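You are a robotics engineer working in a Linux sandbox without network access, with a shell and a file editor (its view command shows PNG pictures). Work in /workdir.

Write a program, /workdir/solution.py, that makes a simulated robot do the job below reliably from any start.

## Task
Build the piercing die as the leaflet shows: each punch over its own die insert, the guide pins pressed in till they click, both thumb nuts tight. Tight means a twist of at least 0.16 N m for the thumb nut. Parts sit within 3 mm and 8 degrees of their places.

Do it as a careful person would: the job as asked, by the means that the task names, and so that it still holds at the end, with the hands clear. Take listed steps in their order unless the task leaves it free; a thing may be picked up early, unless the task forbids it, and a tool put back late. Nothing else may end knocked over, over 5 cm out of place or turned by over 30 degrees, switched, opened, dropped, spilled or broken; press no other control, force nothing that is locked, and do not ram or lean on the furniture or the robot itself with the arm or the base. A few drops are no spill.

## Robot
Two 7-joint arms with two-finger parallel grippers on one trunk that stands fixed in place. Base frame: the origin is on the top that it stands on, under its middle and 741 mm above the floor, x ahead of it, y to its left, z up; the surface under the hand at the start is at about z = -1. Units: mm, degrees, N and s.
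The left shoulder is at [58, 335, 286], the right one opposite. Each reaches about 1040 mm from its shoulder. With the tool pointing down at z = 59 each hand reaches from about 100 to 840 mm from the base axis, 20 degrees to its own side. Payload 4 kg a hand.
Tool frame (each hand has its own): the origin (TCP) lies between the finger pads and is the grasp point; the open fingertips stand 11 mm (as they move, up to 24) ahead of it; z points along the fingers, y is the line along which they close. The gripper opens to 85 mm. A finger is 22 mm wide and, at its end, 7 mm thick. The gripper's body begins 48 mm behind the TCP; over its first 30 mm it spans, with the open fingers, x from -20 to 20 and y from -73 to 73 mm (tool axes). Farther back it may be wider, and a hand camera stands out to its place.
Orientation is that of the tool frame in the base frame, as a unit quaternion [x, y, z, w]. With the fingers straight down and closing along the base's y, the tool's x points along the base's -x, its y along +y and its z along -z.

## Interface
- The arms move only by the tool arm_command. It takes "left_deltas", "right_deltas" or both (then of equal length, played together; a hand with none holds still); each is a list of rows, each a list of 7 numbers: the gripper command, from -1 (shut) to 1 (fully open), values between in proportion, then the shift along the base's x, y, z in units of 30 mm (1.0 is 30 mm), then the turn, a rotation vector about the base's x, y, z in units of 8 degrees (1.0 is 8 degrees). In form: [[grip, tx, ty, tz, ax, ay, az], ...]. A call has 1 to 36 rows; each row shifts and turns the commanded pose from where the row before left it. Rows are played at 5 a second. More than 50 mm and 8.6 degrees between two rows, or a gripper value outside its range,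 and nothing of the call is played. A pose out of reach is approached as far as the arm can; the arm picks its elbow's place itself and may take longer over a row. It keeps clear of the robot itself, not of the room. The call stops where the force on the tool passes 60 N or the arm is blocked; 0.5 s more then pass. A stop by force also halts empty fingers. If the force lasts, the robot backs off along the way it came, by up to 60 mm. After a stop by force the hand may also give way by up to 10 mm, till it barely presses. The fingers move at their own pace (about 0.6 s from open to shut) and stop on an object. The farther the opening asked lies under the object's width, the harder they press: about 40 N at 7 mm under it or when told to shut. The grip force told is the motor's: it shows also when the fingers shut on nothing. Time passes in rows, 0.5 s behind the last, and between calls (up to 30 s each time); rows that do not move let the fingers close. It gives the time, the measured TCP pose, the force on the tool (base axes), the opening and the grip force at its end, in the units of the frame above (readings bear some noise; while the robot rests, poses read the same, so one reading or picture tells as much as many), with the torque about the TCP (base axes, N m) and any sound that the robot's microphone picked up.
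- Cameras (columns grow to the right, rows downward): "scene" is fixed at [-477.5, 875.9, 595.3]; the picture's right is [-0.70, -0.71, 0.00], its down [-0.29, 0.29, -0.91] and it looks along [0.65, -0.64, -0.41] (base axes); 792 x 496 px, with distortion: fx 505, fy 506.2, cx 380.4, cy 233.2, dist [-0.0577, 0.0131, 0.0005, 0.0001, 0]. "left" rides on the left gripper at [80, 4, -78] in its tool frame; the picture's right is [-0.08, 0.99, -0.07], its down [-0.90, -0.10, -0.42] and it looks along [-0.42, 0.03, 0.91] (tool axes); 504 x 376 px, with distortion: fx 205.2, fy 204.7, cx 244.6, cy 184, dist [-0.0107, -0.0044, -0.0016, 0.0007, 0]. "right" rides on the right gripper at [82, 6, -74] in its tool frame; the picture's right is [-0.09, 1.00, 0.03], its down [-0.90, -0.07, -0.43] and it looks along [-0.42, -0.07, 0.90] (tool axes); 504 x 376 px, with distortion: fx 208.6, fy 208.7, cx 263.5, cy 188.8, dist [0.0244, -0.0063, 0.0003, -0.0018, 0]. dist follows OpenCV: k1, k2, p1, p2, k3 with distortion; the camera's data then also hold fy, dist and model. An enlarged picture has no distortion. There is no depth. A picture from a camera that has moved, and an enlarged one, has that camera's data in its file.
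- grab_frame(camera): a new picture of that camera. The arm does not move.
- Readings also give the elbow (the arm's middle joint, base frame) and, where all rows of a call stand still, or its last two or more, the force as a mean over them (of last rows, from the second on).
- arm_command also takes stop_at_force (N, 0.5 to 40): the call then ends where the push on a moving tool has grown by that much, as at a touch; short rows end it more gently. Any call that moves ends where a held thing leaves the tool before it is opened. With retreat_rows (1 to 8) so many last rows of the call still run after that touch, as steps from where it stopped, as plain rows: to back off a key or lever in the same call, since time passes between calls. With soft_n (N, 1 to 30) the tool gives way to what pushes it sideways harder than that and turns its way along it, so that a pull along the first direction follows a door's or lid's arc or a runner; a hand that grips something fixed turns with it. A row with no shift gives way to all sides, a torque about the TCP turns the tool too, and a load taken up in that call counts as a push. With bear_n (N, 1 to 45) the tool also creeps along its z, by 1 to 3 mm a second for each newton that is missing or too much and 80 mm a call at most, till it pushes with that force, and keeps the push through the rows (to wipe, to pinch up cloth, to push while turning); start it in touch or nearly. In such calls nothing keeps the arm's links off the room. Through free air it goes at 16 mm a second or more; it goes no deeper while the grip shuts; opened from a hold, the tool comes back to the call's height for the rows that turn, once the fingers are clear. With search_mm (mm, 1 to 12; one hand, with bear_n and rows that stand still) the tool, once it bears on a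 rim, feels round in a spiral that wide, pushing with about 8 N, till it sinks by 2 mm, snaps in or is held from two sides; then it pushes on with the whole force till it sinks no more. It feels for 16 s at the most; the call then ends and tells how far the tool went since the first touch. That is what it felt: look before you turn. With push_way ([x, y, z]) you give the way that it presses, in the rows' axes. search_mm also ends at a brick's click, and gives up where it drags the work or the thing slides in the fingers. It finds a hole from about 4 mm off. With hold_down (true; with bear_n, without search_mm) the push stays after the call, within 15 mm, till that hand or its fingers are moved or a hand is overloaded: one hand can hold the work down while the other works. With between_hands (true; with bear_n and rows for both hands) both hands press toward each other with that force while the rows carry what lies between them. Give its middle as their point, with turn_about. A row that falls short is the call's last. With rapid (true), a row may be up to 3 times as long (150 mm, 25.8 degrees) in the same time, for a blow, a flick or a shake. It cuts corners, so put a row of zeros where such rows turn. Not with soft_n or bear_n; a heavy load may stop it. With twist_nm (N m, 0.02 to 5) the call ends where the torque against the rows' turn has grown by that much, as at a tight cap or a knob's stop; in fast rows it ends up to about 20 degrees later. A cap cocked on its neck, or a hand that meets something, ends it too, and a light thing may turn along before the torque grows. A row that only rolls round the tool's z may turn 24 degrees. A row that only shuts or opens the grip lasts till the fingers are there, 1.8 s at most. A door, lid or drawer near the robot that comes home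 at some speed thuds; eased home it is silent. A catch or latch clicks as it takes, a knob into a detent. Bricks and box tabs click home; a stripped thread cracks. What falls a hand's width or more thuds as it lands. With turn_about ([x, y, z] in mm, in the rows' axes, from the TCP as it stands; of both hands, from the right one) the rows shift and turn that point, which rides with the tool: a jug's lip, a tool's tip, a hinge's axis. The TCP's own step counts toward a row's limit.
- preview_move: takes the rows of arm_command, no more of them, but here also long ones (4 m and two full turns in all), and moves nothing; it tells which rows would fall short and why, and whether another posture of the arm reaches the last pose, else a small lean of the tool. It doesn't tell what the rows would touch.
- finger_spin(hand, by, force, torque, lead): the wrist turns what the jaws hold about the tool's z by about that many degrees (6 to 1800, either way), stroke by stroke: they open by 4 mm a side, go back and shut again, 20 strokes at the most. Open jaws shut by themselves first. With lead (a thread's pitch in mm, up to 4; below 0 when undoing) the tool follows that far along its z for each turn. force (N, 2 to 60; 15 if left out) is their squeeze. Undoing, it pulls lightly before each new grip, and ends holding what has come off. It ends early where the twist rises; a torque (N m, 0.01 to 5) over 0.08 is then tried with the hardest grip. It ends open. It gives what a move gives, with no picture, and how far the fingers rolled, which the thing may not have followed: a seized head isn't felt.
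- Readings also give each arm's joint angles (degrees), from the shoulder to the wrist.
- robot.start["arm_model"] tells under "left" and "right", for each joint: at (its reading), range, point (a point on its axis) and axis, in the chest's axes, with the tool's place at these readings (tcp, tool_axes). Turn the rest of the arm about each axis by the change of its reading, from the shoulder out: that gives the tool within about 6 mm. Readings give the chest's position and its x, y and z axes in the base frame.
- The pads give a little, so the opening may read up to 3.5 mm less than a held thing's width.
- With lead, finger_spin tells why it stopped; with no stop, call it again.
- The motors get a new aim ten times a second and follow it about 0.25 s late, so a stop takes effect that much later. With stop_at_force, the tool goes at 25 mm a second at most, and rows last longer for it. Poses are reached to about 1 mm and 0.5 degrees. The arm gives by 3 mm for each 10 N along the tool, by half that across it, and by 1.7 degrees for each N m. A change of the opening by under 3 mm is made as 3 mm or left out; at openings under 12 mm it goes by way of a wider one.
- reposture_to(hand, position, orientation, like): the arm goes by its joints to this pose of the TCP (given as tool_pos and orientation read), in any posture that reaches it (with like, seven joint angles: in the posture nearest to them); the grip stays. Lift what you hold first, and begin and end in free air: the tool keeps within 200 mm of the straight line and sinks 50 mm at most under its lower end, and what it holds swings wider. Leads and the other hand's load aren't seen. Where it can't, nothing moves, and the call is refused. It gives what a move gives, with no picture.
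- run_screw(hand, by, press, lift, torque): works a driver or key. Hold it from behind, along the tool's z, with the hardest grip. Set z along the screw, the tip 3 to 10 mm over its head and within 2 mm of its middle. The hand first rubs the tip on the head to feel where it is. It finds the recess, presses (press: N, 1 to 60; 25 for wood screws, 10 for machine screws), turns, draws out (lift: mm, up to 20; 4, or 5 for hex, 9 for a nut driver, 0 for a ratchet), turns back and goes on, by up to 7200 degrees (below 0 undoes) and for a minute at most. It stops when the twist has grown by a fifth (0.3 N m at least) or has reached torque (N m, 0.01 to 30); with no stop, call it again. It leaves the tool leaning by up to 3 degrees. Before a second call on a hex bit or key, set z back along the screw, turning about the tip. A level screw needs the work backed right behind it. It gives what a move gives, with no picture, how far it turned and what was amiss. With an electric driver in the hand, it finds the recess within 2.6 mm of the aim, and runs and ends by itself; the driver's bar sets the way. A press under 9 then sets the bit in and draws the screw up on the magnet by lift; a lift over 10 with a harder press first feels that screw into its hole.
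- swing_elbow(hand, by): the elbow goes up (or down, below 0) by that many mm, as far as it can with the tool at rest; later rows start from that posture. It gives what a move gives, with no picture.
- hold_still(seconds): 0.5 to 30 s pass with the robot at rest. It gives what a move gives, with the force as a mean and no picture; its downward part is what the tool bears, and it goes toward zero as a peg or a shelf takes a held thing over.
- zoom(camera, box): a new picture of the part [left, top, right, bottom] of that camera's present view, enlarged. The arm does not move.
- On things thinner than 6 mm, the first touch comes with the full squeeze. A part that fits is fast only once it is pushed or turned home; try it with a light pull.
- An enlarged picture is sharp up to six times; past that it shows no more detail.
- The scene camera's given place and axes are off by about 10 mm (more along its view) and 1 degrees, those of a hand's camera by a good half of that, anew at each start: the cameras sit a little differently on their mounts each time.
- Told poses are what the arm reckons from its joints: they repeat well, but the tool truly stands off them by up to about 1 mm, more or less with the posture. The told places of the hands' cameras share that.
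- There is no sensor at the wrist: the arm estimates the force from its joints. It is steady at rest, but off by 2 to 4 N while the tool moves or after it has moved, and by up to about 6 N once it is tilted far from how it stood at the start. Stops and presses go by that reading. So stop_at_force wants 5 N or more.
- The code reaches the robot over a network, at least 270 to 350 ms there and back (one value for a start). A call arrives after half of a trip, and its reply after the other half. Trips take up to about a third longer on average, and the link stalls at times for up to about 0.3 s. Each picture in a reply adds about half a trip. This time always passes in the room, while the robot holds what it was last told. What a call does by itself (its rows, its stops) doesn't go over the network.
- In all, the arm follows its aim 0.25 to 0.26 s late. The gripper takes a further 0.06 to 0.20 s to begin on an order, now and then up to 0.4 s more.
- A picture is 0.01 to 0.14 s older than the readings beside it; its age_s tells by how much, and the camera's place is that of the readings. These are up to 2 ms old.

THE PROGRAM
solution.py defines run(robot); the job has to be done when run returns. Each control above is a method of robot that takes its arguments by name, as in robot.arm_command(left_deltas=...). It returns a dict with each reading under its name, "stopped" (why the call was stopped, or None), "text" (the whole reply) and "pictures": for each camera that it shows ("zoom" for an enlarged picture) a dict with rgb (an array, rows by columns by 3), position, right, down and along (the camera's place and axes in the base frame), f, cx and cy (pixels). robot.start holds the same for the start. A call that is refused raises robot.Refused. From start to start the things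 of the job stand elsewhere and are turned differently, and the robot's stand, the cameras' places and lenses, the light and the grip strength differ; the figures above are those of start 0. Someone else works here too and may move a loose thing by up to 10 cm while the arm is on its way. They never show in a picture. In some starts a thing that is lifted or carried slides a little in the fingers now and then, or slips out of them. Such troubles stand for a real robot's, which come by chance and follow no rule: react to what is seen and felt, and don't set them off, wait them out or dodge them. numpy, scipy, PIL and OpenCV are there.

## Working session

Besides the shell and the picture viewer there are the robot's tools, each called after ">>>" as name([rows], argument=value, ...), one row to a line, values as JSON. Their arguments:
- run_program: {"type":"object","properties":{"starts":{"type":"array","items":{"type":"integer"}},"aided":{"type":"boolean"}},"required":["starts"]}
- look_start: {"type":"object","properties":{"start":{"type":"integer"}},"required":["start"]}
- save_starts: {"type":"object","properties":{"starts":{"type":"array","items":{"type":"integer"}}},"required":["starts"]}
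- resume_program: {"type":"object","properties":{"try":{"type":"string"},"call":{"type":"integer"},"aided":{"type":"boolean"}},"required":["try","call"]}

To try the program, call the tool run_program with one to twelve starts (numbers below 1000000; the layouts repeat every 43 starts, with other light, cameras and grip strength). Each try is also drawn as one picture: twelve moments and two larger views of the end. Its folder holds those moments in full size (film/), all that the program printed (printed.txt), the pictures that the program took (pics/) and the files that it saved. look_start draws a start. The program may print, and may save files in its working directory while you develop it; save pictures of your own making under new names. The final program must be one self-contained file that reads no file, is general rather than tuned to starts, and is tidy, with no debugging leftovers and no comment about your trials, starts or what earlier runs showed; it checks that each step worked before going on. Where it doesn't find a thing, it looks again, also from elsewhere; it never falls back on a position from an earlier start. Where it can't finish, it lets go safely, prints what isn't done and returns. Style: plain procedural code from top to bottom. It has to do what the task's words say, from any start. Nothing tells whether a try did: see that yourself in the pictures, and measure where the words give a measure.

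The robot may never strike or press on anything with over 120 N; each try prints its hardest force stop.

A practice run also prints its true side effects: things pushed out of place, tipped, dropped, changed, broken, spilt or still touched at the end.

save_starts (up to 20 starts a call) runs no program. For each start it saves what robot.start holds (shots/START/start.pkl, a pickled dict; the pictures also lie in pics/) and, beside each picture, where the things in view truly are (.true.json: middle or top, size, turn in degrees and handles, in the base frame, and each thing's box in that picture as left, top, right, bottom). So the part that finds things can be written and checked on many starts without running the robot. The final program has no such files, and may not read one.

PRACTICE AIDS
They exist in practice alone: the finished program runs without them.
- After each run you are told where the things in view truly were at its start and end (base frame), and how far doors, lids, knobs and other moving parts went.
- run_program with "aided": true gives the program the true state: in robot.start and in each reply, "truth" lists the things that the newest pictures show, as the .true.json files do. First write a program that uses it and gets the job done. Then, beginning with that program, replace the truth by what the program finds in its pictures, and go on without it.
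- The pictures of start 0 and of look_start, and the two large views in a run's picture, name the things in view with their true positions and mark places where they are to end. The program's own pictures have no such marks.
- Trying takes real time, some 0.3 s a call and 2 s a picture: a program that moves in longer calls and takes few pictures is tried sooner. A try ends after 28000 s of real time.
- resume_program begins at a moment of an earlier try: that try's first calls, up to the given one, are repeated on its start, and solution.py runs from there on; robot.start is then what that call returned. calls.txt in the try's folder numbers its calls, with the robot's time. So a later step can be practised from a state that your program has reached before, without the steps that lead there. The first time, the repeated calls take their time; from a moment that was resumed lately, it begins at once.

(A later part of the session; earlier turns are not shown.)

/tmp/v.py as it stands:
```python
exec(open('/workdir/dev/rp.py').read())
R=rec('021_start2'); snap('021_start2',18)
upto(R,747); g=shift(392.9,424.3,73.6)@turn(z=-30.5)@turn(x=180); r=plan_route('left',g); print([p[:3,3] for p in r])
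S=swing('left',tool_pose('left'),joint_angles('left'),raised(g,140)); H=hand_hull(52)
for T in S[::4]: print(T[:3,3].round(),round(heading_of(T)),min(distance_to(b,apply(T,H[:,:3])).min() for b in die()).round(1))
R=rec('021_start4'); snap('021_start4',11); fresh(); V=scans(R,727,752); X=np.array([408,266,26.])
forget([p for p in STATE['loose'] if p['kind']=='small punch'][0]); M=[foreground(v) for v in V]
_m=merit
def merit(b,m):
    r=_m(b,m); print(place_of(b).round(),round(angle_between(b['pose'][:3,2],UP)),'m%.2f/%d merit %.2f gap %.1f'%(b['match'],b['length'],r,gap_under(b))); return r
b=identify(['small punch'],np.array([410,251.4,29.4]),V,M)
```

```bash
cd /workdir; cat src/a_head.py src/b_geom.py src/b_shapes.py src/c_robot.py
```

```text
"""Builds the piercing die of the leaflet with a two-armed robot. Units: mm, degrees, N."""
from collections import Counter
from functools import lru_cache, reduce
from itertools import product

import cv2
import numpy as np
from scipy.spatial.transform import Rotation

HANDS = ('left', 'right')
SIDE = {'left': 1, 'right': -1}
SHOULDER = {'left': np.array([60.0, 330.0, 286.0]), 'right': np.array([60.0, -330.0, 286.0])}
JOINT_SENSE = {'left': np.array([-1, 1, 1, 1, 1, 1, 1]), 'right': np.array([1, 1, -1, 1, -1, 1, -1])}
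UPPER_ARM, FOREARM, HAND_LENGTH = 420.8, 314.4, 309.6
JOINT_LOW = np.array([-82, -45, -90, 14, -140, 16, -163])
JOINT_HIGH = np.array([135, 100, 90, 142, 140, 113, 163])
ARM_ERROR = np.array([0.3, 0.3, 0.3, 0.06, 0.06, 0.06])
ARM_GIVE = 0.15
CAMERA_ERROR = np.array([6, 6, 6, 0.6, 0.6, 0.6, 0.4])
PAD_STRIP = np.array([(11.05, 1.5, -38.4), (11.05, 6.6, -38.4), (10.8, 6.6, -4.0), (10.8, 1.5, -4.0)])
MAP_CORNER, MAP_CELL, MAP_CELLS = np.array([-200, -1050, 20]), np.array([5, 5, 35]), np.array([220, 420, 7])
HUES = {'white': (0.02, -0.03), 'red': (0.85, -0.1), 'brass': (0.2, -0.6), 'blue': (-0.24, 0.28),
        'orange': (0.48, -0.48), 'table': (-0.14, -0.14)}
COLOURS = ('black', 'white', 'red', 'brass', 'blue', 'orange')
MAY_LOOK = {'orange': ('orange', 'brass')}
SCAN_BOXES = [[20 + 152 * i, 10 + 115 * j, 180 + 152 * i, 130 + 115 * j] for i in range(3) for j in range(2)]
SCAN_BOXES.append([150, 225, 354, 376])
HOVER = 42
STUD_TOP = 89
PRESS_FORCES = ((10, 16, 22, 28), (16, 26, 32, 38), (20, 32, 40, 45), (20, 32, 40, 45))
NUT_LEAD, NUT_RUN = 1.25, 1300
NUT_SNUG, NUT_FIRM = 0.25, 0.4

# The leaflet's steps: the part, where its middle belongs in the shoe's frame, and the height of what it first enters.
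STEPS = [('small insert', (-39, 0, -1), 0), ('square insert', (0, 0, -1), 0), ('large insert', (40, 0, -1), 0),
         ('guide pin', (-39, -42, 3), 0), ('guide pin', (39, -42, 3), 0),
         ('spacer', (-78, 0, 8), STUD_TOP), ('spacer', (78, 0, 8), STUD_TOP),
         ('stripper plate', (0, 0, 20), STUD_TOP),
         ('spring', (-78, 0, 36.5), STUD_TOP), ('spring', (78, 0, 36.5), STUD_TOP),
         ('holder plate', (0, 0, 54), STUD_TOP),
         ('small punch', (-39, 0, 44.5), 59), ('square punch', (0, 0, 44.5), 59), ('large punch', (40, 0, 44.5), 59),
         ('collar', (-78, 0, 65.2), STUD_TOP), ('collar', (78, 0, 65.2), STUD_TOP),
         ('backing plate', (0, 0, 75.3), STUD_TOP),
         ('thumb nut', (-78, 0, 87), STUD_TOP), ('thumb nut', (78, 0, 87), STUD_TOP)]
UP = np.array([0.0, 0.0, 1.0])
STATE = {}


# ---------------------------------------------------------------- geometry

def unit(v):
    return v / (np.linalg.norm(v, axis=-1, keepdims=True) + 1e-12)


def shift(x=0.0, y=0.0, z=0.0):
    """A pure translation as a 4 x 4 pose; arrays give a stack of poses."""
    offset = np.stack(np.broadcast_arrays(x, y, z), -1)
    pose = np.tile(np.eye(4), offset.shape[:-1] + (1, 1))
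    pose[..., :3, 3] = offset
    return pose


def turn(x=0.0, y=0.0, z=0.0):
    """A rotation vector in degrees as a 4 x 4 pose; arrays give a stack of poses."""
    vector = np.stack(np.broadcast_arrays(x, y, z), -1).astype(float)
    pose = np.tile(np.eye(4), (vector.size // 3, 1, 1))
    pose[:, :3, :3] = Rotation.from_rotvec(vector.reshape(-1, 3), degrees=True).as_matrix()
    return pose.reshape(vector.shape[:-1] + (4, 4))


def apply(pose, points):
    return np.asarray(points) @ np.swapaxes(pose[..., :3, :3], -1, -2) + (
        pose[:3, 3] if pose.ndim == 2 else pose[..., None, :3, 3])


def local(pose, points):
    return (np.asarray(points) - pose[:3, 3]) @ pose[:3, :3]


def nudged(pose, step):
    """The pose shifted by step[:3] and turned about its own origin by step[3:], in base axes."""
    moved = turn(*step[3:6]) @ pose
    moved[:3, 3] = pose[:3, 3] + step[:3]
    return moved


def step_between(start, end):
    rotation = Rotation.from_matrix(end[:3, :3] @ start[:3, :3].T)
    return np.r_[end[:3, 3] - start[:3, 3], rotation.as_rotvec(degrees=True)]


def angle_between(a, b):
    return np.degrees(np.arccos(np.clip((unit(a) * unit(b)).sum(-1), -1, 1)))


def joints_for(hand, tool):
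    """Elbow-up joint angles, in the right-handed sense of tool_for, that give the tool pose(s)."""
    wrist = tool[..., :3, 3] - HAND_LENGTH * tool[..., :3, 2] - SHOULDER[hand]
    reach = np.linalg.norm(wrist, axis=-1)
    elbow = np.arccos(np.clip((reach ** 2 - UPPER_ARM ** 2 - FOREARM ** 2) / (2 * UPPER_ARM * FOREARM), -1, 1))
    lean = np.arccos(wrist[..., 2] / reach) - np.arctan2(FOREARM * np.sin(elbow), UPPER_ARM + FOREARM * np.cos(elbow))
    swing = np.arctan2(wrist[..., 1], wrist[..., 0])
    m = turn(y=-np.degrees(lean + elbow)) @ turn(z=-np.degrees(swing)) @ tool @ turn(z=180)
    return np.degrees(np.stack([swing, lean, 0 * lean, elbow, np.arctan2(m[..., 1, 2], m[..., 0, 2]),
                                np.arccos(np.clip(m[..., 2, 2], -1, 1)), np.arctan2(m[..., 2, 1], -m[..., 2, 0])], -1))


def tool_for(hand, joints):
    q = np.asarray(joints, float).T
    return (shift(*SHOULDER[hand]) @ turn(z=q[0]) @ turn(y=q[1]) @ turn(z=q[2]) @ shift(z=UPPER_ARM) @ turn(y=q[3])
            @ turn(z=q[4]) @ shift(z=FOREARM) @ turn(y=q[5]) @ turn(z=q[6] + 180) @ shift(z=HAND_LENGTH))


# ---------------------------------------------------------------- shapes

def rod(radius, z0, z1, x=0.0, y=0.0, bevels=(0, 0)):
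    return bar(radius, 0.0, z0, z1, x, y, bevels)


def bar(half_x, half_y, z0, z1, x=0.0, y=0.0, bevels=(0, 0)):
    """An upright prism; bevels are the chamfers of its lower and upper rim, negative for those of a hole."""
    return (x, y, z0, z1, half_x, half_y, bevels)


def shape(colour, solids, holes=(), fold=0, flips=True):
    """The first solid is the one to grip. fold is the symmetry about z (0: round); flips: both ends are alike."""
    extent = max(np.hypot(np.hypot(abs(x) + a, abs(y) + b), max(-z0, z1)) for x, y, z0, z1, a, b, _ in solids)
    return dict(colour=colour, solids=list(solids), holes=list(holes), fold=fold, flips=flips, flutes=0, extent=extent,
                foot=min(solid[2] for solid in solids), top=max(solid[3] for solid in solids))


def ring(colour, radius, bore, height, bevels, countersink=0.0):
    return shape(colour, [rod(radius, -height / 2, height / 2, bevels=bevels)],
                 [rod(bore, -height / 2, height / 2, bevels=(-countersink, -countersink))], flips=bevels[0] == bevels[1])


def pierced_plate(colour, height):
    ends = (-height / 2, height / 2)
    holes = [rod(7.4, *ends, x) for x in (-78, 40, 78)] + [rod(4.4, *ends, -39), bar(5.4, 5.4, *ends)]
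    return shape(colour, [bar(95, 19, *ends)], holes, fold=1)


SHAPES = {
    'shoe': shape('grey', [bar(110, 60, -22, 0)] + [rod(7, 0, 76, x) for x in (-78, 78)]
                  + [rod(3.8, 79, 88, x) for x in (-78, 78)],
                  [rod(11.4, -12, 0, -39), bar(12.5, 12.5, -12, 0), rod(15.4, -12, 0, 40),
                   rod(4.4, -12, 0, -39, -42), rod(4.4, -12, 0, 39, -42)], fold=1),
    'parts board': shape('wood', [bar(165, 120, -12, 0), bar(75, 18, 0, 30, -69.5, -70), bar(50, 18, 0, 12, 85.5, -70)],
                         [rod(4.7, 0, 30, -124.5, -70), bar(5.8, 5.8, 0, 30, -69.5, -70), rod(7.7, 0, 30, -14.5, -70),
                          rod(4.9, 0, 12, 60.5, -70), rod(4.9, 0, 12, 110.5, -70)], fold=1),
    'plate board': shape('wood', [bar(165, 120, -12, 0)] + [bar(105, 4, 0, 8, 20, y) for y in (-60, 60)], fold=1),
    'leaflet': shape('white', [bar(148.5, 210, -2, 0, 148.5)], fold=1),
    'leaflet foot': shape('white', [bar(98, 210, 0, 6, 96)], fold=1),
    'arm base': shape('white', [bar(53, 50, -12, 0), rod(48, 0, 360), bar(15, 32, 0, 130, -45)], fold=1),
    'post': shape('black', [rod(56, -12, 60), bar(100, 24, 80, 108, -10), bar(60, 45, 60, 108, -45),
                            bar(60, 18, 108, 900, -42)], fold=1),
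    'small insert': ring('white', 11, 4.1, 22, (1.5, 0)),
    'square insert': shape('white', [bar(12, 12, -11, 11, bevels=(1.5, 0))], [bar(5.1, 5.1, -11, 11)], 4, False),
    'large insert': ring('white', 15, 7.1, 22, (1.5, 0)),
    'guide pin': shape('brass', [rod(7, -3, 13, bevels=(0, 1.01)), rod(4, -13, -3, bevels=(1.5, 0))], flips=False),
    'spacer': ring('white', 12, 7.4, 16, (0.6, 0.6), 0.6),
    'stripper plate': pierced_plate('blue', 8),
    'spring': ring('red', 13.5, 7.5, 25, (0.6, 0.6), 0.6),
    'holder plate': pierced_plate('white', 10),
    'small punch': shape('black', [rod(8, 14.5, 26.5, bevels=(0, 1)), rod(4, -26.5, 14.5, bevels=(1.5, 0))], flips=False),
    'square punch': shape('black', [bar(9, 9, 14.5, 26.5, bevels=(0, 1)), bar(5, 5, -26.5, 14.5, bevels=(1.5, 0))], fold=4, flips=False),
    'large punch': shape('black', [rod(11, 14.5, 26.5, bevels=(0, 1)), rod(7, -26.5, 14.5, bevels=(1.5, 0))], flips=False),
    'collar': ring('brass', 11.5, 7.4, 12.3, (0.6, 0.6), 0.6),
    'backing plate': shape('orange', [bar(95, 19, -4, 4)], [rod(7.5, -4, 4, x) for x in (-78, 78)], fold=2),
    'thumb nut': dict(shape('black', [rod(14.55, -3, 7), rod(9, -7, -3)], [rod(4.1, -7, 7, bevels=(-0.8, 0))], flips=False),
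                      flutes=18),
}


def crossing(prism, origin, ways):
    """Distances at which rays enter and leave a prism; a miss enters after it leaves."""
    x, y, z0, z1, a, b, _ = prism
    ways = np.where(np.abs(ways) < 1e-9, 1e-9, ways)
    origin = origin - (x, y, (z0 + z1) / 2)
    middle, half = -origin / ways, np.array([a, b, (z1 - z0) / 2]) / np.abs(ways)
    if b:
        return (middle - half).max(-1), (middle + half).min(-1)
    flat = np.hypot(ways[..., 0], ways[..., 1])
    nearest = -(origin[..., 0] * ways[..., 0] + origin[..., 1] * ways[..., 1]) / flat ** 2
    room = a * a - ((origin[..., 0] * ways[..., 1] - origin[..., 1] * ways[..., 0]) / flat) ** 2
    chord = np.sign(room) * np.sqrt(np.abs(room)) / flat
    return (np.maximum(nearest - chord, (middle - half)[..., 2]), np.minimum(nearest + chord, (middle + half)[..., 2]))


def first_hit(body, origin, ways):
    """Distance along each ray (base frame) to the body, infinite for a miss."""
    form = SHAPES[body['kind']]
    origin, ways = local(body['pose'], origin), ways @ body['pose'][:3, :3]
    holes = [crossing(hole, origin, ways) for hole in form['holes']]
    best = np.inf
    for solid in form['solids']:
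        enter, leave = crossing(solid, origin, ways)
        for hole_enter, hole_leave in holes:
            enter = np.where((hole_enter <= enter + 1e-3) & (hole_leave > enter), hole_leave, enter)
        best = np.where((leave > enter + 0.05) & (enter > 0), np.minimum(best, enter), best)
    return best


def distance_to(body, points):
    """Distance of each point (base frame) from a body, its holes counted as solid."""
    px, py, pz = np.moveaxis(local(body['pose'], points), -1, 0)
    best = np.inf
    for x, y, z0, z1, a, b, _ in SHAPES[body['kind']]['solids']:
        dx, dy = np.abs(px - x), np.abs(py - y)
        side = np.hypot(np.maximum(dx - a, 0), np.maximum(dy - b, 0)) if b else np.maximum(np.hypot(dx, dy) - a, 0)
        best = np.minimum(best, np.hypot(side, pz - np.clip(pz, z0, z1)))
    return best


def is_inside(body, points):
    """Which of the points (base frame) lie in the material of a body."""
    form, inside = SHAPES[body['kind']], False
    for prism in form['solids'] + form['holes']:
        enter, leave = crossing(prism, local(body['pose'], points), UP)
        inside = np.where((enter < 0) & (leave > 0), prism in form['solids'], inside)
    return inside


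@lru_cache(None)
def fixed_edges(kind, spacing, distant):
    """Points and directions along the rims and corners of a shape, and the axis points of its rods.

    Flutes and small chamfers do not show from a distance.
    """
    points, ways, axes = [], [], [np.zeros((0, 4))]
    for prism in SHAPES[kind]['solids'] + SHAPES[kind]['holes']:
        x, y, z0, z1, a, b, bevels = prism
        lower, upper = (0 if distant and bevel <= 1 else bevel for bevel in bevels)
        rims = {(lower, z0), (0, z0 + abs(lower)), (0, z1 - abs(upper)), (upper, z1)}
        levels = z0 + lower + (z1 - upper - z0 - lower) * fractions(z1 - z0, spacing)
        if b:
            corners = np.array([(a, b, 0), (-a, b, 0), (-a, -b, 0), (a, -b, 0)]) + (x, y, 0)
            for corner, side in zip(corners, np.roll(corners, -1, 0) - corners):
                level = [corner + t * side + inset * np.cross(UP, unit(side)) + z * UP
                         for t in fractions(np.linalg.norm(side), spacing) for inset, z in rims]
                points += level + [corner + z * UP for z in levels]
                ways += [unit(side)] * len(level) + [UP] * len(levels)
            continue
        angles = 2 * np.pi * fractions(2 * np.pi * a, min(spacing, a)) + [[0], [0.001]]
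        flutes = SHAPES[kind]['flutes'] * (prism == SHAPES[kind]['solids'][0] and spacing < 2 and not distant)
        for inset, z in rims:
            radii = a - inset + np.clip(0.75 * np.sin(flutes * angles), -0.5, 0.5)
            rim, ahead = np.stack([x + radii * np.cos(angles), y + radii * np.sin(angles), z + 0 * angles], -1)
            points += list(rim)
            ways += list(unit(ahead - rim))
        if prism in SHAPES[kind]['solids']:
            axes.append([(x, y, z, a) for z in levels])
    return np.array(points), np.array(ways), np.vstack(axes)


def fractions(length, spacing):
    count = max(1, round(length / spacing))
    return (np.arange(count) + 0.5) / count


def is_distant(body, eye):
    return np.linalg.norm(local(body['pose'], eye)) > 250


def outline(body, eye, spacing, others=()):
    """Points and directions (base frame) of those edges of a body that can be seen from the eye."""
    points, ways, axes = fixed_edges(body['kind'], spacing, is_distant(body, eye))
    toward = local(body['pose'], eye)[:2] - axes[:, :2]
    angle = np.arctan2(toward[:, 1], toward[:, 0]) + np.array([[-1], [1]]) * np.arccos(
        np.minimum(1, axes[:, 3] / (np.linalg.norm(toward, axis=1) + 1e-9)))
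    flanks = (axes[:, :3] + axes[:, 3:] * np.stack([np.cos(angle), np.sin(angle), 0 * angle], -1)).reshape(-1, 3)
    points = apply(body['pose'], np.vstack([points, flanks]))
    ways = np.vstack([ways, np.tile(UP, (len(flanks), 1))]) @ body['pose'][:3, :3].T
    distance = np.linalg.norm(points - eye, axis=1)
    rays = (points - eye) / distance[:, None]
    seen = first_hit(body, eye, rays) > distance - 0.1
    for other in others:
        seen &= first_hit(other, eye, rays) > distance - 3
    return points[seen], ways[seen]


@lru_cache(None)
def prism_points(prism):
    x, y, z0, z1, a, b, _ = prism
    if b:
        return box_points((x - a, y - b, z0), (x + a, y + b, z1), max(7, b / 3, (z1 - z0) / 20))
    return np.array([(x + a * np.cos(t), y + a * np.sin(t), z) for t in np.radians(np.arange(0, 360, 15))
                     for z in np.linspace(z0, z1, 3 + int((z1 - z0) / 20))])


@lru_cache(None)
def skin(kind):
    """Points all over the outside of a shape."""
    return np.vstack([prism_points(solid) for solid in SHAPES[kind]['solids']])


def box_points(low, high, spacing):
    """A lattice on the faces of a box."""
    ticks = [np.linspace(a, b, int(abs(b - a) / spacing) + 2) for a, b in zip(low, high)]
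    points = np.stack(np.meshgrid(*ticks), -1).reshape(-1, 3)
    return points[(np.isclose(points, low) | np.isclose(points, high)).any(1)]


def fingertip(width):
    """How far the fingertips stand ahead of the TCP at an opening."""
    return np.sqrt(57.15 ** 2 - (width / 2 - 5.8) ** 2) - 32.6


def finger_boxes(width):
    """Opposite corners, in the tool frame, of the boxes that make up both fingers."""
    y, z = width / 2, fingertip(width)
    boxes = np.array([[(-11.2, y, z - 40), (11.2, y + 7, z)],
                      [(-7.5, y + 7, z - 42), (7.5, y + 14.5, z - 8)],
                      [(-13.5, y, z - 60), (13.5, y + 26, z - 38)],
                      [(-19.5, y, -50), (19.5, y + 15, z - 39)],
                      [(-19.5, 0, -90), (19.5, 63 + width / 8.5, -48)]])
    return np.vstack([boxes, boxes * (1, -1, 1)])


# ---------------------------------------------------------------- moving the arms

def call(control, **arguments):
    """Uses one of the robot's controls, keeps its readings and counts the clicks heard."""
    reply = getattr(STATE['robot'], control)(**arguments)
    STATE['readings'].update(reply)
    STATE['clicks'] += 'snap' in str(reply.get('heard'))
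    return reply


def tool_pose(hand):
    pose = shift(*STATE['readings'][hand + '_tool_pos'])
    pose[:3, :3] = Rotation.from_quat(STATE['readings'][hand + '_orientation']).as_matrix()
    return pose


def opening(hand):
    return STATE['readings'][hand + '_gripper_width']


def joint_angles(hand):
    return STATE['readings'][hand + '_joint angles'] * JOINT_SENSE[hand]


def play(hand, steps, **options):
    """Plays steps of six numbers (mm and degrees, base axes), keeps track of the commanded pose and gives the reply."""
    grip = float(np.clip(STATE['grip'][hand] / 42.5 - 1, -1, 1))
    rows = [[grip] + (np.asarray(step) / (30, 30, 30, 8, 8, 8)).tolist() for step in steps]
    for first in range(0, len(rows), 36):
        reply = call('arm_command', **{hand + '_deltas': rows[first:first + 36]}, **options)
        if reply['stopped'] or 'out of reach' in reply['text']:
            STATE['aim'][hand] = tool_pose(hand)
            return reply
    STATE['aim'][hand] = reduce(nudged, steps, STATE['aim'][hand])
    return reply


def follow(hand, poses, stride=40.0, rest=0, **options):
    """Takes the tool through the poses in straight lines, then rests for some rows."""
    steps = []
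    for start, end in zip([STATE['aim'][hand], *poses], poses):
        step = step_between(start, end)
        count = int(max(np.linalg.norm(step[:3]) / stride, np.linalg.norm(step[3:]) / 8.4)) + 1
        steps += [step / count] * count
    return play(hand, steps + [np.zeros(6)] * rest, **options)


def feel(hand, goal, force, stride=2.0, tries=5):
    """Goes straight toward the goal until the tool is stopped twice at the same place."""
    for attempt in range(tries):
        start, before = STATE['aim'][hand], tool_pose(hand)[:3, 3]
        step = step_between(start, goal)
        if "row's line" not in (follow(hand, [goal], stride, stop_at_force=force)['stopped'] or ''):
            break
        share = (tool_pose(hand) - start)[:3, 3] @ step[:3] / (step[:3] @ step[:3] + 1e-9)
        STATE['aim'][hand] = nudged(start, np.clip(share, 0, 1) * step)
        if attempt and np.linalg.norm(tool_pose(hand)[:3, 3] - before) < 1:
            break


def bear(hand, forces, **options):
    """Pushes straight down with one force after the other, or until something clicks, and eases off again."""
    clicks = STATE['clicks']
    for force in forces:
        reply = play(hand, [np.zeros(6)] * 6, bear_n=force, push_way=[0, 0, -1], **options)
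        if reply['stopped'] or STATE['clicks'] > clicks:
            break
    give = ARM_GIVE * (1 + tool_pose(hand)[2, 2] ** 2) * max(0, reply[hand + '_ft_force'][2] - 2)
    play(hand, [np.r_[give * UP, 0, 0, 0]])
    STATE['aim'][hand] = tool_pose(hand)


def rise(hand, height):
    """Draws the tool up, slowly at first."""
    follow(hand, [over(STATE['aim'][hand], min(height, stage)) for stage in (3, 10, np.inf)], stride=15)
    if np.abs(step_between(tool_pose(hand), STATE['aim'][hand])).max() > 1:
        STATE['aim'][hand] = tool_pose(hand)


def set_grip(hand, width):
    STATE['grip'][hand] = width
    return play(hand, [np.zeros(6)] * 2)


def reposture(hand, pose):
    """Goes to the pose by the joints, into the elbow-up posture; tells whether the robot found a way to try."""
    try:
        reply = call('reposture_to', hand=hand, position=pose[:3, 3].tolist(),
                     orientation=Rotation.from_matrix(pose[:3, :3]).as_quat().tolist(),
                     like=(joints_for(hand, pose) * JOINT_SENSE[hand]).tolist())
    except STATE['robot'].Refused:
        return False
    STATE['aim'][hand] = pose if is_at(hand, pose) and not reply['stopped'] else tool_pose(hand)
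    return True


def pointing(position, heading, tilt=0.0):
    """Tool pose with the camera on the side of the heading and the fingers tilted from plumb toward it."""
    return shift(*position) @ turn(z=heading) @ turn(x=180) @ turn(y=tilt)
```

```bash
cd /workdir/dev; timeout 500 python /tmp/v.py | grep -E "40[5-9]\.|41[0-2]\." | cut -c1-200 | head
```

```text
[412. 248.  25.] 10 m0.31/295 merit -0.13 gap -0.9
[411. 241.  26.] 180 m0.12/312 merit -0.62 gap 0.0
[409. 267.  28.] 80 m0.71/574 merit 0.61 gap 0.5
[409. 268.  29.] 85 m0.57/577 merit 0.44 gap 0.8
[409. 267.  29.] 82 m0.34/577 merit 0.19 gap 0.9
[412. 253.  51.] 161 m0.21/664 merit -0.14 gap 1.9
[408. 263.  20.] 52 m0.41/522 merit 0.21 gap 1.4
[410. 256.  25.] 126 m0.37/397 merit -0.27 gap 3.4
[410. 268.  34.] 71 m0.46/559 merit 0.02 gap 9.4
[407. 264.  17.] 68 m0.37/495 merit 0.05 gap 3.5
```

>>> run_program(starts=[4,2,8,10,13,16], aided=true)

```text
start 4: the program ran to its end; ended at 1818 s after 789 calls; force stops 0; side effects: none; picture: runs/022_start4/film.png
truly, at the start (base frame, mm): die shoe middle [377.0, 149.0, 55.0], turned 101.0 degrees; small round die insert middle [194.0, 613.0, 11.0], turned -67.0 degrees; small round piercing punch middle [206.0, 515.0, 26.0], turned 130.0 degrees; square die insert middle [289.0, 360.0, 11.0], turned 34.0 degrees; square piercing punch middle [310.0, 411.0, 38.0], turned 156.0 degrees; large round die insert middle [386.0, 490.0, 23.0], turned 42.0 degrees; large round piercing punch middle [355.0, 418.0, 38.0], turned -143.0 degrees; pillar spacer middle [451.0, 627.0, 20.0], turned 50.0 degrees; urethane spring middle [335.0, 524.0, 24.0], turned 94.0 degrees; pillar collar middle [112.0, -50.0, 6.0], turned -176.0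 degrees; pillar spacer middle [200.0, 472.0, 8.0], turned -17.0 degrees; urethane spring middle [426.0, 554.0, 24.0], turned -136.0 degrees; pillar collar middle [124.0, -210.0, 6.0], turned 125.0 degrees; stripper plate middle [270.0, -135.0, 24.0], turned -107.0 degrees; punch holder plate middle [360.0, -183.0, 25.0], turned 81.0 degrees; backing plate middle [437.0, -184.0, 24.0], turned 78.0 degrees
truly, at the end (base frame, mm): die shoe middle [377.0, 149.0, 55.0], turned 101.0 degrees; square die insert middle [377.0, 149.0, 21.0], turned 11.0 degrees; square piercing punch middle [377.0, 149.0, 66.0], turned 100.0 degrees; large round die insert middle [370.0, 188.0, 21.0], turned -69.0 degrees; large round piercing punch middle [370.0, 189.0, 66.0], turned 121.0 degrees; pillar spacer middle [363.0, 226.0, 30.0], turned 62.0 degrees; urethane spring middle [391.0, 73.0, 58.0], turned 87.0 degrees; pillar spacer middle [392.0, 72.0, 30.0], turned -148.0 degrees; urethane spring middle [363.0, 226.0, 58.0], turned -142.0 degrees; stripper plate middle [377.0, 149.0, 42.0], turned 100.0 degrees; punch holder plate middle [377.0, 149.0, 76.0], turned 100.0 degrees; backing plate middle [377.0, 149.0, 97.0], turned 101.0 degrees; guide pin middle [411.0, 195.0, 25.0], turned -52.0 degrees; thumb nut middle [363.0, 226.0, 109.0], turned -78.0 degrees; guide pin middle [425.0, 118.0, 25.0], turned 119.0 degrees; thumb nut middle [391.0, 72.0, 109.0], turned 100.0 degrees
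The die is built.

start 2: the program ran to its end; ended at 1832 s after 786 calls; force stops 0; side effects: none; picture: runs/022_start2/film.png
truly, at the start (base frame, mm): die shoe middle [356.0, 162.0, 49.0], turned -91.0 degrees; small round die insert middle [182.0, 631.0, 5.0], turned -91.0 degrees; small round piercing punch middle [188.0, 453.0, 21.0], turned 89.0 degrees; square die insert middle [443.0, 644.0, 17.0], turned -130.0 degrees; square piercing punch middle [258.0, 506.0, 33.0], turned -171.0 degrees; large round die insert middle [220.0, -96.0, 17.0], turned -115.0 degrees; large round piercing punch middle [353.0, 391.0, 4.0], turned -171.0 degrees; pillar spacer middle [500.0, 545.0, 14.0], turned 29.0 degrees; urethane spring middle [249.0, 584.0, 19.0], turned -143.0 degrees; pillar collar middle [116.0, -202.0, 1.0], turned -46.0 degrees; pillar spacer middle [362.0, 525.0, 14.0], turned 130.0 degrees; urethane spring middle [237.0, 630.0, 19.0], turned -69.0 degrees; pillar collar middle [72.0, -53.0, 1.0], turned 113.0 degrees; stripper plate middle [477.0, -138.0, 18.0], turned 94.0 degrees; punch holder plate middle [291.0, -128.0, 19.0], turned -113.0 degrees; backing plate middle [394.0, -145.0, 18.0], turned -85.0 degrees
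truly, at the end (base frame, mm): die shoe middle [356.0, 162.0, 49.0], turned -91.0 degrees; square die insert middle [356.0, 162.0, 15.0], turned 179.0 degrees; square piercing punch middle [356.0, 162.0, 61.0], turned 89.0 degrees; large round piercing punch middle [356.0, 122.0, 61.0], turned -169.0 degrees; pillar spacer middle [355.0, 84.0, 24.0], turned 22.0 degrees; urethane spring middle [357.0, 240.0, 53.0], turned 159.0 degrees; pillar spacer middle [357.0, 240.0, 24.0], turned 50.0 degrees; urethane spring middle [356.0, 84.0, 53.0], turned -68.0 degrees; pillar collar middle [356.0, 240.0, 82.0], turned 104.0 degrees; stripper plate middle [356.0, 162.0, 36.0], turned -91.0 degrees; punch holder plate middle [356.0, 162.0, 70.0], turned -91.0 degrees; backing plate middle [356.0, 162.0, 92.0], turned -91.0 degrees; guide pin middle [314.0, 201.0, 19.0], turned -131.0 degrees; thumb nut middle [357.0, 240.0, 104.0], turned -139.0 degrees; guide pin middle [314.0, 123.0, 19.0], turned 40.0 degrees; thumb nut middle [355.0, 84.0, 104.0], turned -159.0 degrees
The die is built.

start 8: the program ran to its end; ended at 2297 s after 1021 calls; force stops 0; side effects: none; picture: runs/022_start8/film.png
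truly, at the start (base frame, mm): die shoe middle [271.0, 42.0, 49.0], turned -131.0 degrees; small round die insert middle [206.0, 496.0, 5.0], turned 134.0 degrees; small round piercing punch middle [261.0, 454.0, 32.0], turned 166.0 degrees; square die insert middle [345.0, 422.0, 17.0], turned -82.0 degrees; square piercing punch middle [339.0, 372.0, 32.0], turned 45.0 degrees; large round die insert middle [347.0, 259.0, 5.0], turned 31.0 degrees; large round piercing punch middle [382.0, 386.0, 32.0], turned -4.0 degrees; pillar spacer middle [196.0, 266.0, 2.0], turned 67.0 degrees; urethane spring middle [262.0, 406.0, 18.0], turned 49.0 degrees; pillar collar middle [182.0, -225.0, 12.0], turned -97.0 degrees; pillar spacer middle [539.0, 288.0, 14.0], turned 110.0 degrees; urethane spring middle [490.0, 423.0, 18.0], turned 146.0 degrees; pillar collar middle [113.0, -143.0, 0.0], turned 36.0 degrees; stripper plate middle [339.0, -348.0, 18.0], turned -108.0 degrees; punch holder plate middle [280.0, -297.0, 19.0], turned -98.0 degrees; backing plate middle [408.0, -355.0, 18.0], turned -101.0 degrees
truly, at the end (base frame, mm): die shoe middle [271.0, 42.0, 49.0], turned -131.0 degrees; small round piercing punch middle [296.0, 72.0, 60.0], turned 97.0 degrees; square die insert middle [271.0, 42.0, 15.0], turned -131.0 degrees; square piercing punch middle [271.0, 43.0, 60.0], turned 50.0 degrees; large round die insert middle [245.0, 12.0, 15.0], turned 153.0 degrees; large round piercing punch middle [245.0, 12.0, 60.0], turned 0.0 degrees; urethane spring middle [322.0, 101.0, 52.0], turned 41.0 degrees; pillar spacer middle [220.0, -17.0, 24.0], turned -50.0 degrees; urethane spring middle [220.0, -17.0, 52.0], turned 56.0 degrees; stripper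 plate middle [271.0, 43.0, 36.0], turned -131.0 degrees; punch holder plate middle [271.0, 43.0, 70.0], turned -131.0 degrees; backing plate middle [271.0, 43.0, 91.0], turned -131.0 degrees; guide pin middle [265.0, 99.0, 19.0], turned -150.0 degrees; thumb nut middle [322.0, 102.0, 103.0], turned 11.0 degrees; guide pin middle [214.0, 40.0, 19.0], turned -46.0 degrees; thumb nut middle [220.0, -17.0, 103.0], turned -107.0 degrees
The die is built.

start 10: the program ran to its end; ended at 2131 s after 949 calls; force stops 0; side effects: none; picture: runs/022_start10/film.png
truly, at the start (base frame, mm): die shoe middle [281.0, 204.0, 54.0], turned -41.0 degrees; small round die insert middle [104.0, 489.0, 10.0], turned 8.0 degrees; small round piercing punch middle [70.0, 543.0, 25.0], turned -107.0 degrees; square die insert middle [315.0, 508.0, 22.0], turned 65.0 degrees; square piercing punch middle [242.0, 552.0, 37.0], turned 76.0 degrees; large round die insert middle [192.0, -153.0, 22.0], turned -39.0 degrees; large round piercing punch middle [236.0, 412.0, 25.0], turned 145.0 degrees; pillar spacer middle [212.0, -257.0, 19.0], turned 151.0 degrees; urethane spring middle [292.0, 596.0, 23.0], turned -98.0 degrees; pillar collar middle [391.0, 559.0, 17.0], turned 126.0 degrees; pillar spacer middle [165.0, 518.0, 19.0], turned 98.0 degrees; urethane spring middle [145.0, 433.0, 23.0], turned 135.0 degrees; stripper plate middle [449.0, -112.0, 23.0], turned -96.0 degrees; punch holder plate middle [294.0, -144.0, 24.0], turned 100.0 degrees; backing plate middle [362.0, -148.0, 23.0], turned -76.0 degrees; guide pin middle [423.0, 616.0, 18.0], turned -85.0 degrees
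truly, at the end (base frame, mm): die shoe middle [281.0, 205.0, 54.0], turned -41.0 degrees; square die insert middle [281.0, 205.0, 20.0], turned 49.0 degrees; square piercing punch middle [281.0, 205.0, 65.0], turned -41.0 degrees; large round piercing punch middle [310.0, 178.0, 65.0], turned 69.0 degrees; urethane spring middle [339.0, 153.0, 57.0], turned -170.0 degrees; pillar collar middle [223.0, 256.0, 86.0], turned 128.0 degrees; pillar spacer middle [222.0, 256.0, 29.0], turned 11.0 degrees; urethane spring middle [222.0, 256.0, 57.0], turned 64.0 degrees; stripper plate middle [281.0, 204.0, 41.0], turned -41.0 degrees; punch holder plate middle [281.0, 204.0, 75.0], turned -41.0 degrees; backing plate middle [281.0, 204.0, 96.0], turned -42.0 degrees; guide pin middle [282.0, 147.0, 24.0], turned -73.0 degrees; thumb nut middle [163.0, -62.0, 9.0], turned -147.0 degrees; guide pin middle [224.0, 199.0, 24.0], turned -28.0 degrees; thumb nut middle [381.0, -120.0, 18.0], turned 155.0 degrees; die parts board middle [285.0, 547.0, 20.0], turned -84.0 degrees
Stopped: the thumb nut would not go into its place. Not fitted: thumb nut, thumb nut

start 13: the program ran to its end; ended at 2848 s after 1203 calls; force stops 0; side effects: none; picture: runs/022_start13/film.png
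truly, at the start (base frame, mm): die shoe middle [329.0, -200.0, 48.0], turned -153.0 degrees; small round die insert middle [179.0, 148.0, 16.0], turned -32.0 degrees; small round piercing punch middle [185.0, 270.0, 32.0], turned 170.0 degrees; square die insert middle [277.0, 183.0, 16.0], turned 26.0 degrees; square piercing punch middle [325.0, 169.0, 32.0], turned -87.0 degrees; large round die insert middle [339.0, 63.0, 16.0], turned -118.0 degrees; large round piercing punch middle [254.0, 25.0, 20.0], turned 85.0 degrees; pillar spacer middle [121.0, 181.0, 1.0], turned -67.0 degrees; urethane spring middle [435.0, 207.0, 18.0], turned -150.0 degrees; pillar collar middle [95.0, -552.0, 0.0], turned -92.0 degrees; urethane spring middle [403.0, 271.0, 18.0], turned -140.0 degrees; pillar collar middle [156.0, -459.0, 12.0], turned -6.0 degrees; stripper plate middle [427.0, -500.0, 17.0], turned 81.0 degrees; punch holder plate middle [249.0, -525.0, 18.0], turned -89.0 degrees; backing plate middle [333.0, -526.0, 17.0], turned -74.0 degrees; guide pin middle [494.0, 84.0, 12.0], turned 109.0 degrees
truly, at the end (base frame, mm): die shoe middle [329.0, -200.0, 48.0], turned -153.0 degrees; small round piercing punch middle [364.0, -182.0, 60.0], turned -132.0 degrees; square die insert middle [329.0, -200.0, 14.0], turned 27.0 degrees; square piercing punch middle [329.0, -200.0, 60.0], turned -153.0 degrees; large round die insert middle [293.0, -218.0, 14.0], turned 0.0 degrees; large round piercing punch middle [294.0, -218.0, 60.0], turned 83.0 degrees; urethane spring middle [398.0, -164.0, 52.0], turned -157.0 degrees; urethane spring middle [260.0, -235.0, 52.0], turned -66.0 degrees; stripper plate middle [329.0, -200.0, 35.0], turned -153.0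 degrees; punch holder plate middle [329.0, -200.0, 69.0], turned -153.0 degrees; backing plate middle [328.0, -200.0, 91.0], turned -153.0 degrees; guide pin middle [345.0, -145.0, 18.0], turned 76.0 degrees; thumb nut middle [339.0, -1.0, 0.0], turned 29.0 degrees; guide pin middle [275.0, -180.0, 18.0], turned 29.0 degrees; thumb nut middle [398.0, -165.0, 102.0], turned -51.0 degrees; orange t-shirt middle [210.0, 505.0, 34.0], its own corners (two of the hem, then the upper outer ends) [[101.0, 505.0, 1.0], [228.0, 517.0, -5.0], [114.0, 401.0, 4.0], [133.0, 573.0, -6.0]], the middle of its top edge [329.0, 485.0, -1.0], 13% lying open
Stopped: the thumb nut would not go into its place. Not fitted: thumb nut

start 16: the program ran to its end; ended at 1743 s after 763 calls; force stops 0; side effects: none; picture: runs/022_start16/film.png
truly, at the start (base frame, mm): die shoe middle [322.0, 67.0, 46.0], turned -140.0 degrees; small round die insert middle [219.0, 397.0, 2.0], turned 31.0 degrees; small round piercing punch middle [393.0, 308.0, 29.0], turned -70.0 degrees; square die insert middle [343.0, 395.0, 14.0], turned -122.0 degrees; square piercing punch middle [313.0, 525.0, 29.0], turned 177.0 degrees; large round die insert middle [411.0, 383.0, 14.0], turned 147.0 degrees; large round piercing punch middle [396.0, 345.0, 29.0], turned 5.0 degrees; pillar spacer middle [466.0, 310.0, 11.0], turned 160.0 degrees; urethane spring middle [287.0, 309.0, 15.0], turned -17.0 degrees; pillar collar middle [172.0, -309.0, 9.0], turned -28.0 degrees; pillar spacer middle [215.0, 314.0, -1.0], turned 144.0 degrees; urethane spring middle [577.0, 481.0, 15.0], turned 172.0 degrees; pillar collar middle [115.0, -132.0, -3.0], turned -57.0 degrees; stripper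 plate middle [249.0, -265.0, 15.0], turned 91.0 degrees; punch holder plate middle [410.0, -300.0, 16.0], turned 83.0 degrees; backing plate middle [352.0, -251.0, 15.0], turned 86.0 degrees
truly, at the end (base frame, mm): die shoe middle [322.0, 67.0, 46.0], turned -140.0 degrees; small round die insert middle [353.0, 91.0, 12.0], turned -64.0 degrees; small round piercing punch middle [352.0, 91.0, 57.0], turned 180.0 degrees; square die insert middle [322.0, 66.0, 12.0], turned -140.0 degrees; square piercing punch middle [322.0, 67.0, 57.0], turned -140.0 degrees; large round die insert middle [292.0, 41.0, 12.0], turned 132.0 degrees; large round piercing punch middle [291.0, 41.0, 57.0], turned 45.0 degrees; pillar spacer middle [382.0, 117.0, 21.0], turned -147.0 degrees; urethane spring middle [382.0, 116.0, 49.0], turned 32.0 degrees; pillar spacer middle [262.0, 17.0, 21.0], turned 160.0 degrees; urethane spring middle [262.0, 17.0, 49.0], turned 155.0 degrees; stripper plate middle [322.0, 67.0, 33.0], turned -140.0 degrees; punch holder plate middle [322.0, 67.0, 67.0], turned -140.0 degrees; backing plate middle [322.0, 66.0, 88.0], turned -140.0 degrees; guide pin middle [265.0, 74.0, 16.0], turned -34.0 degrees; thumb nut middle [262.0, 17.0, 100.0], turned -70.0 degrees
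The die is built.
```

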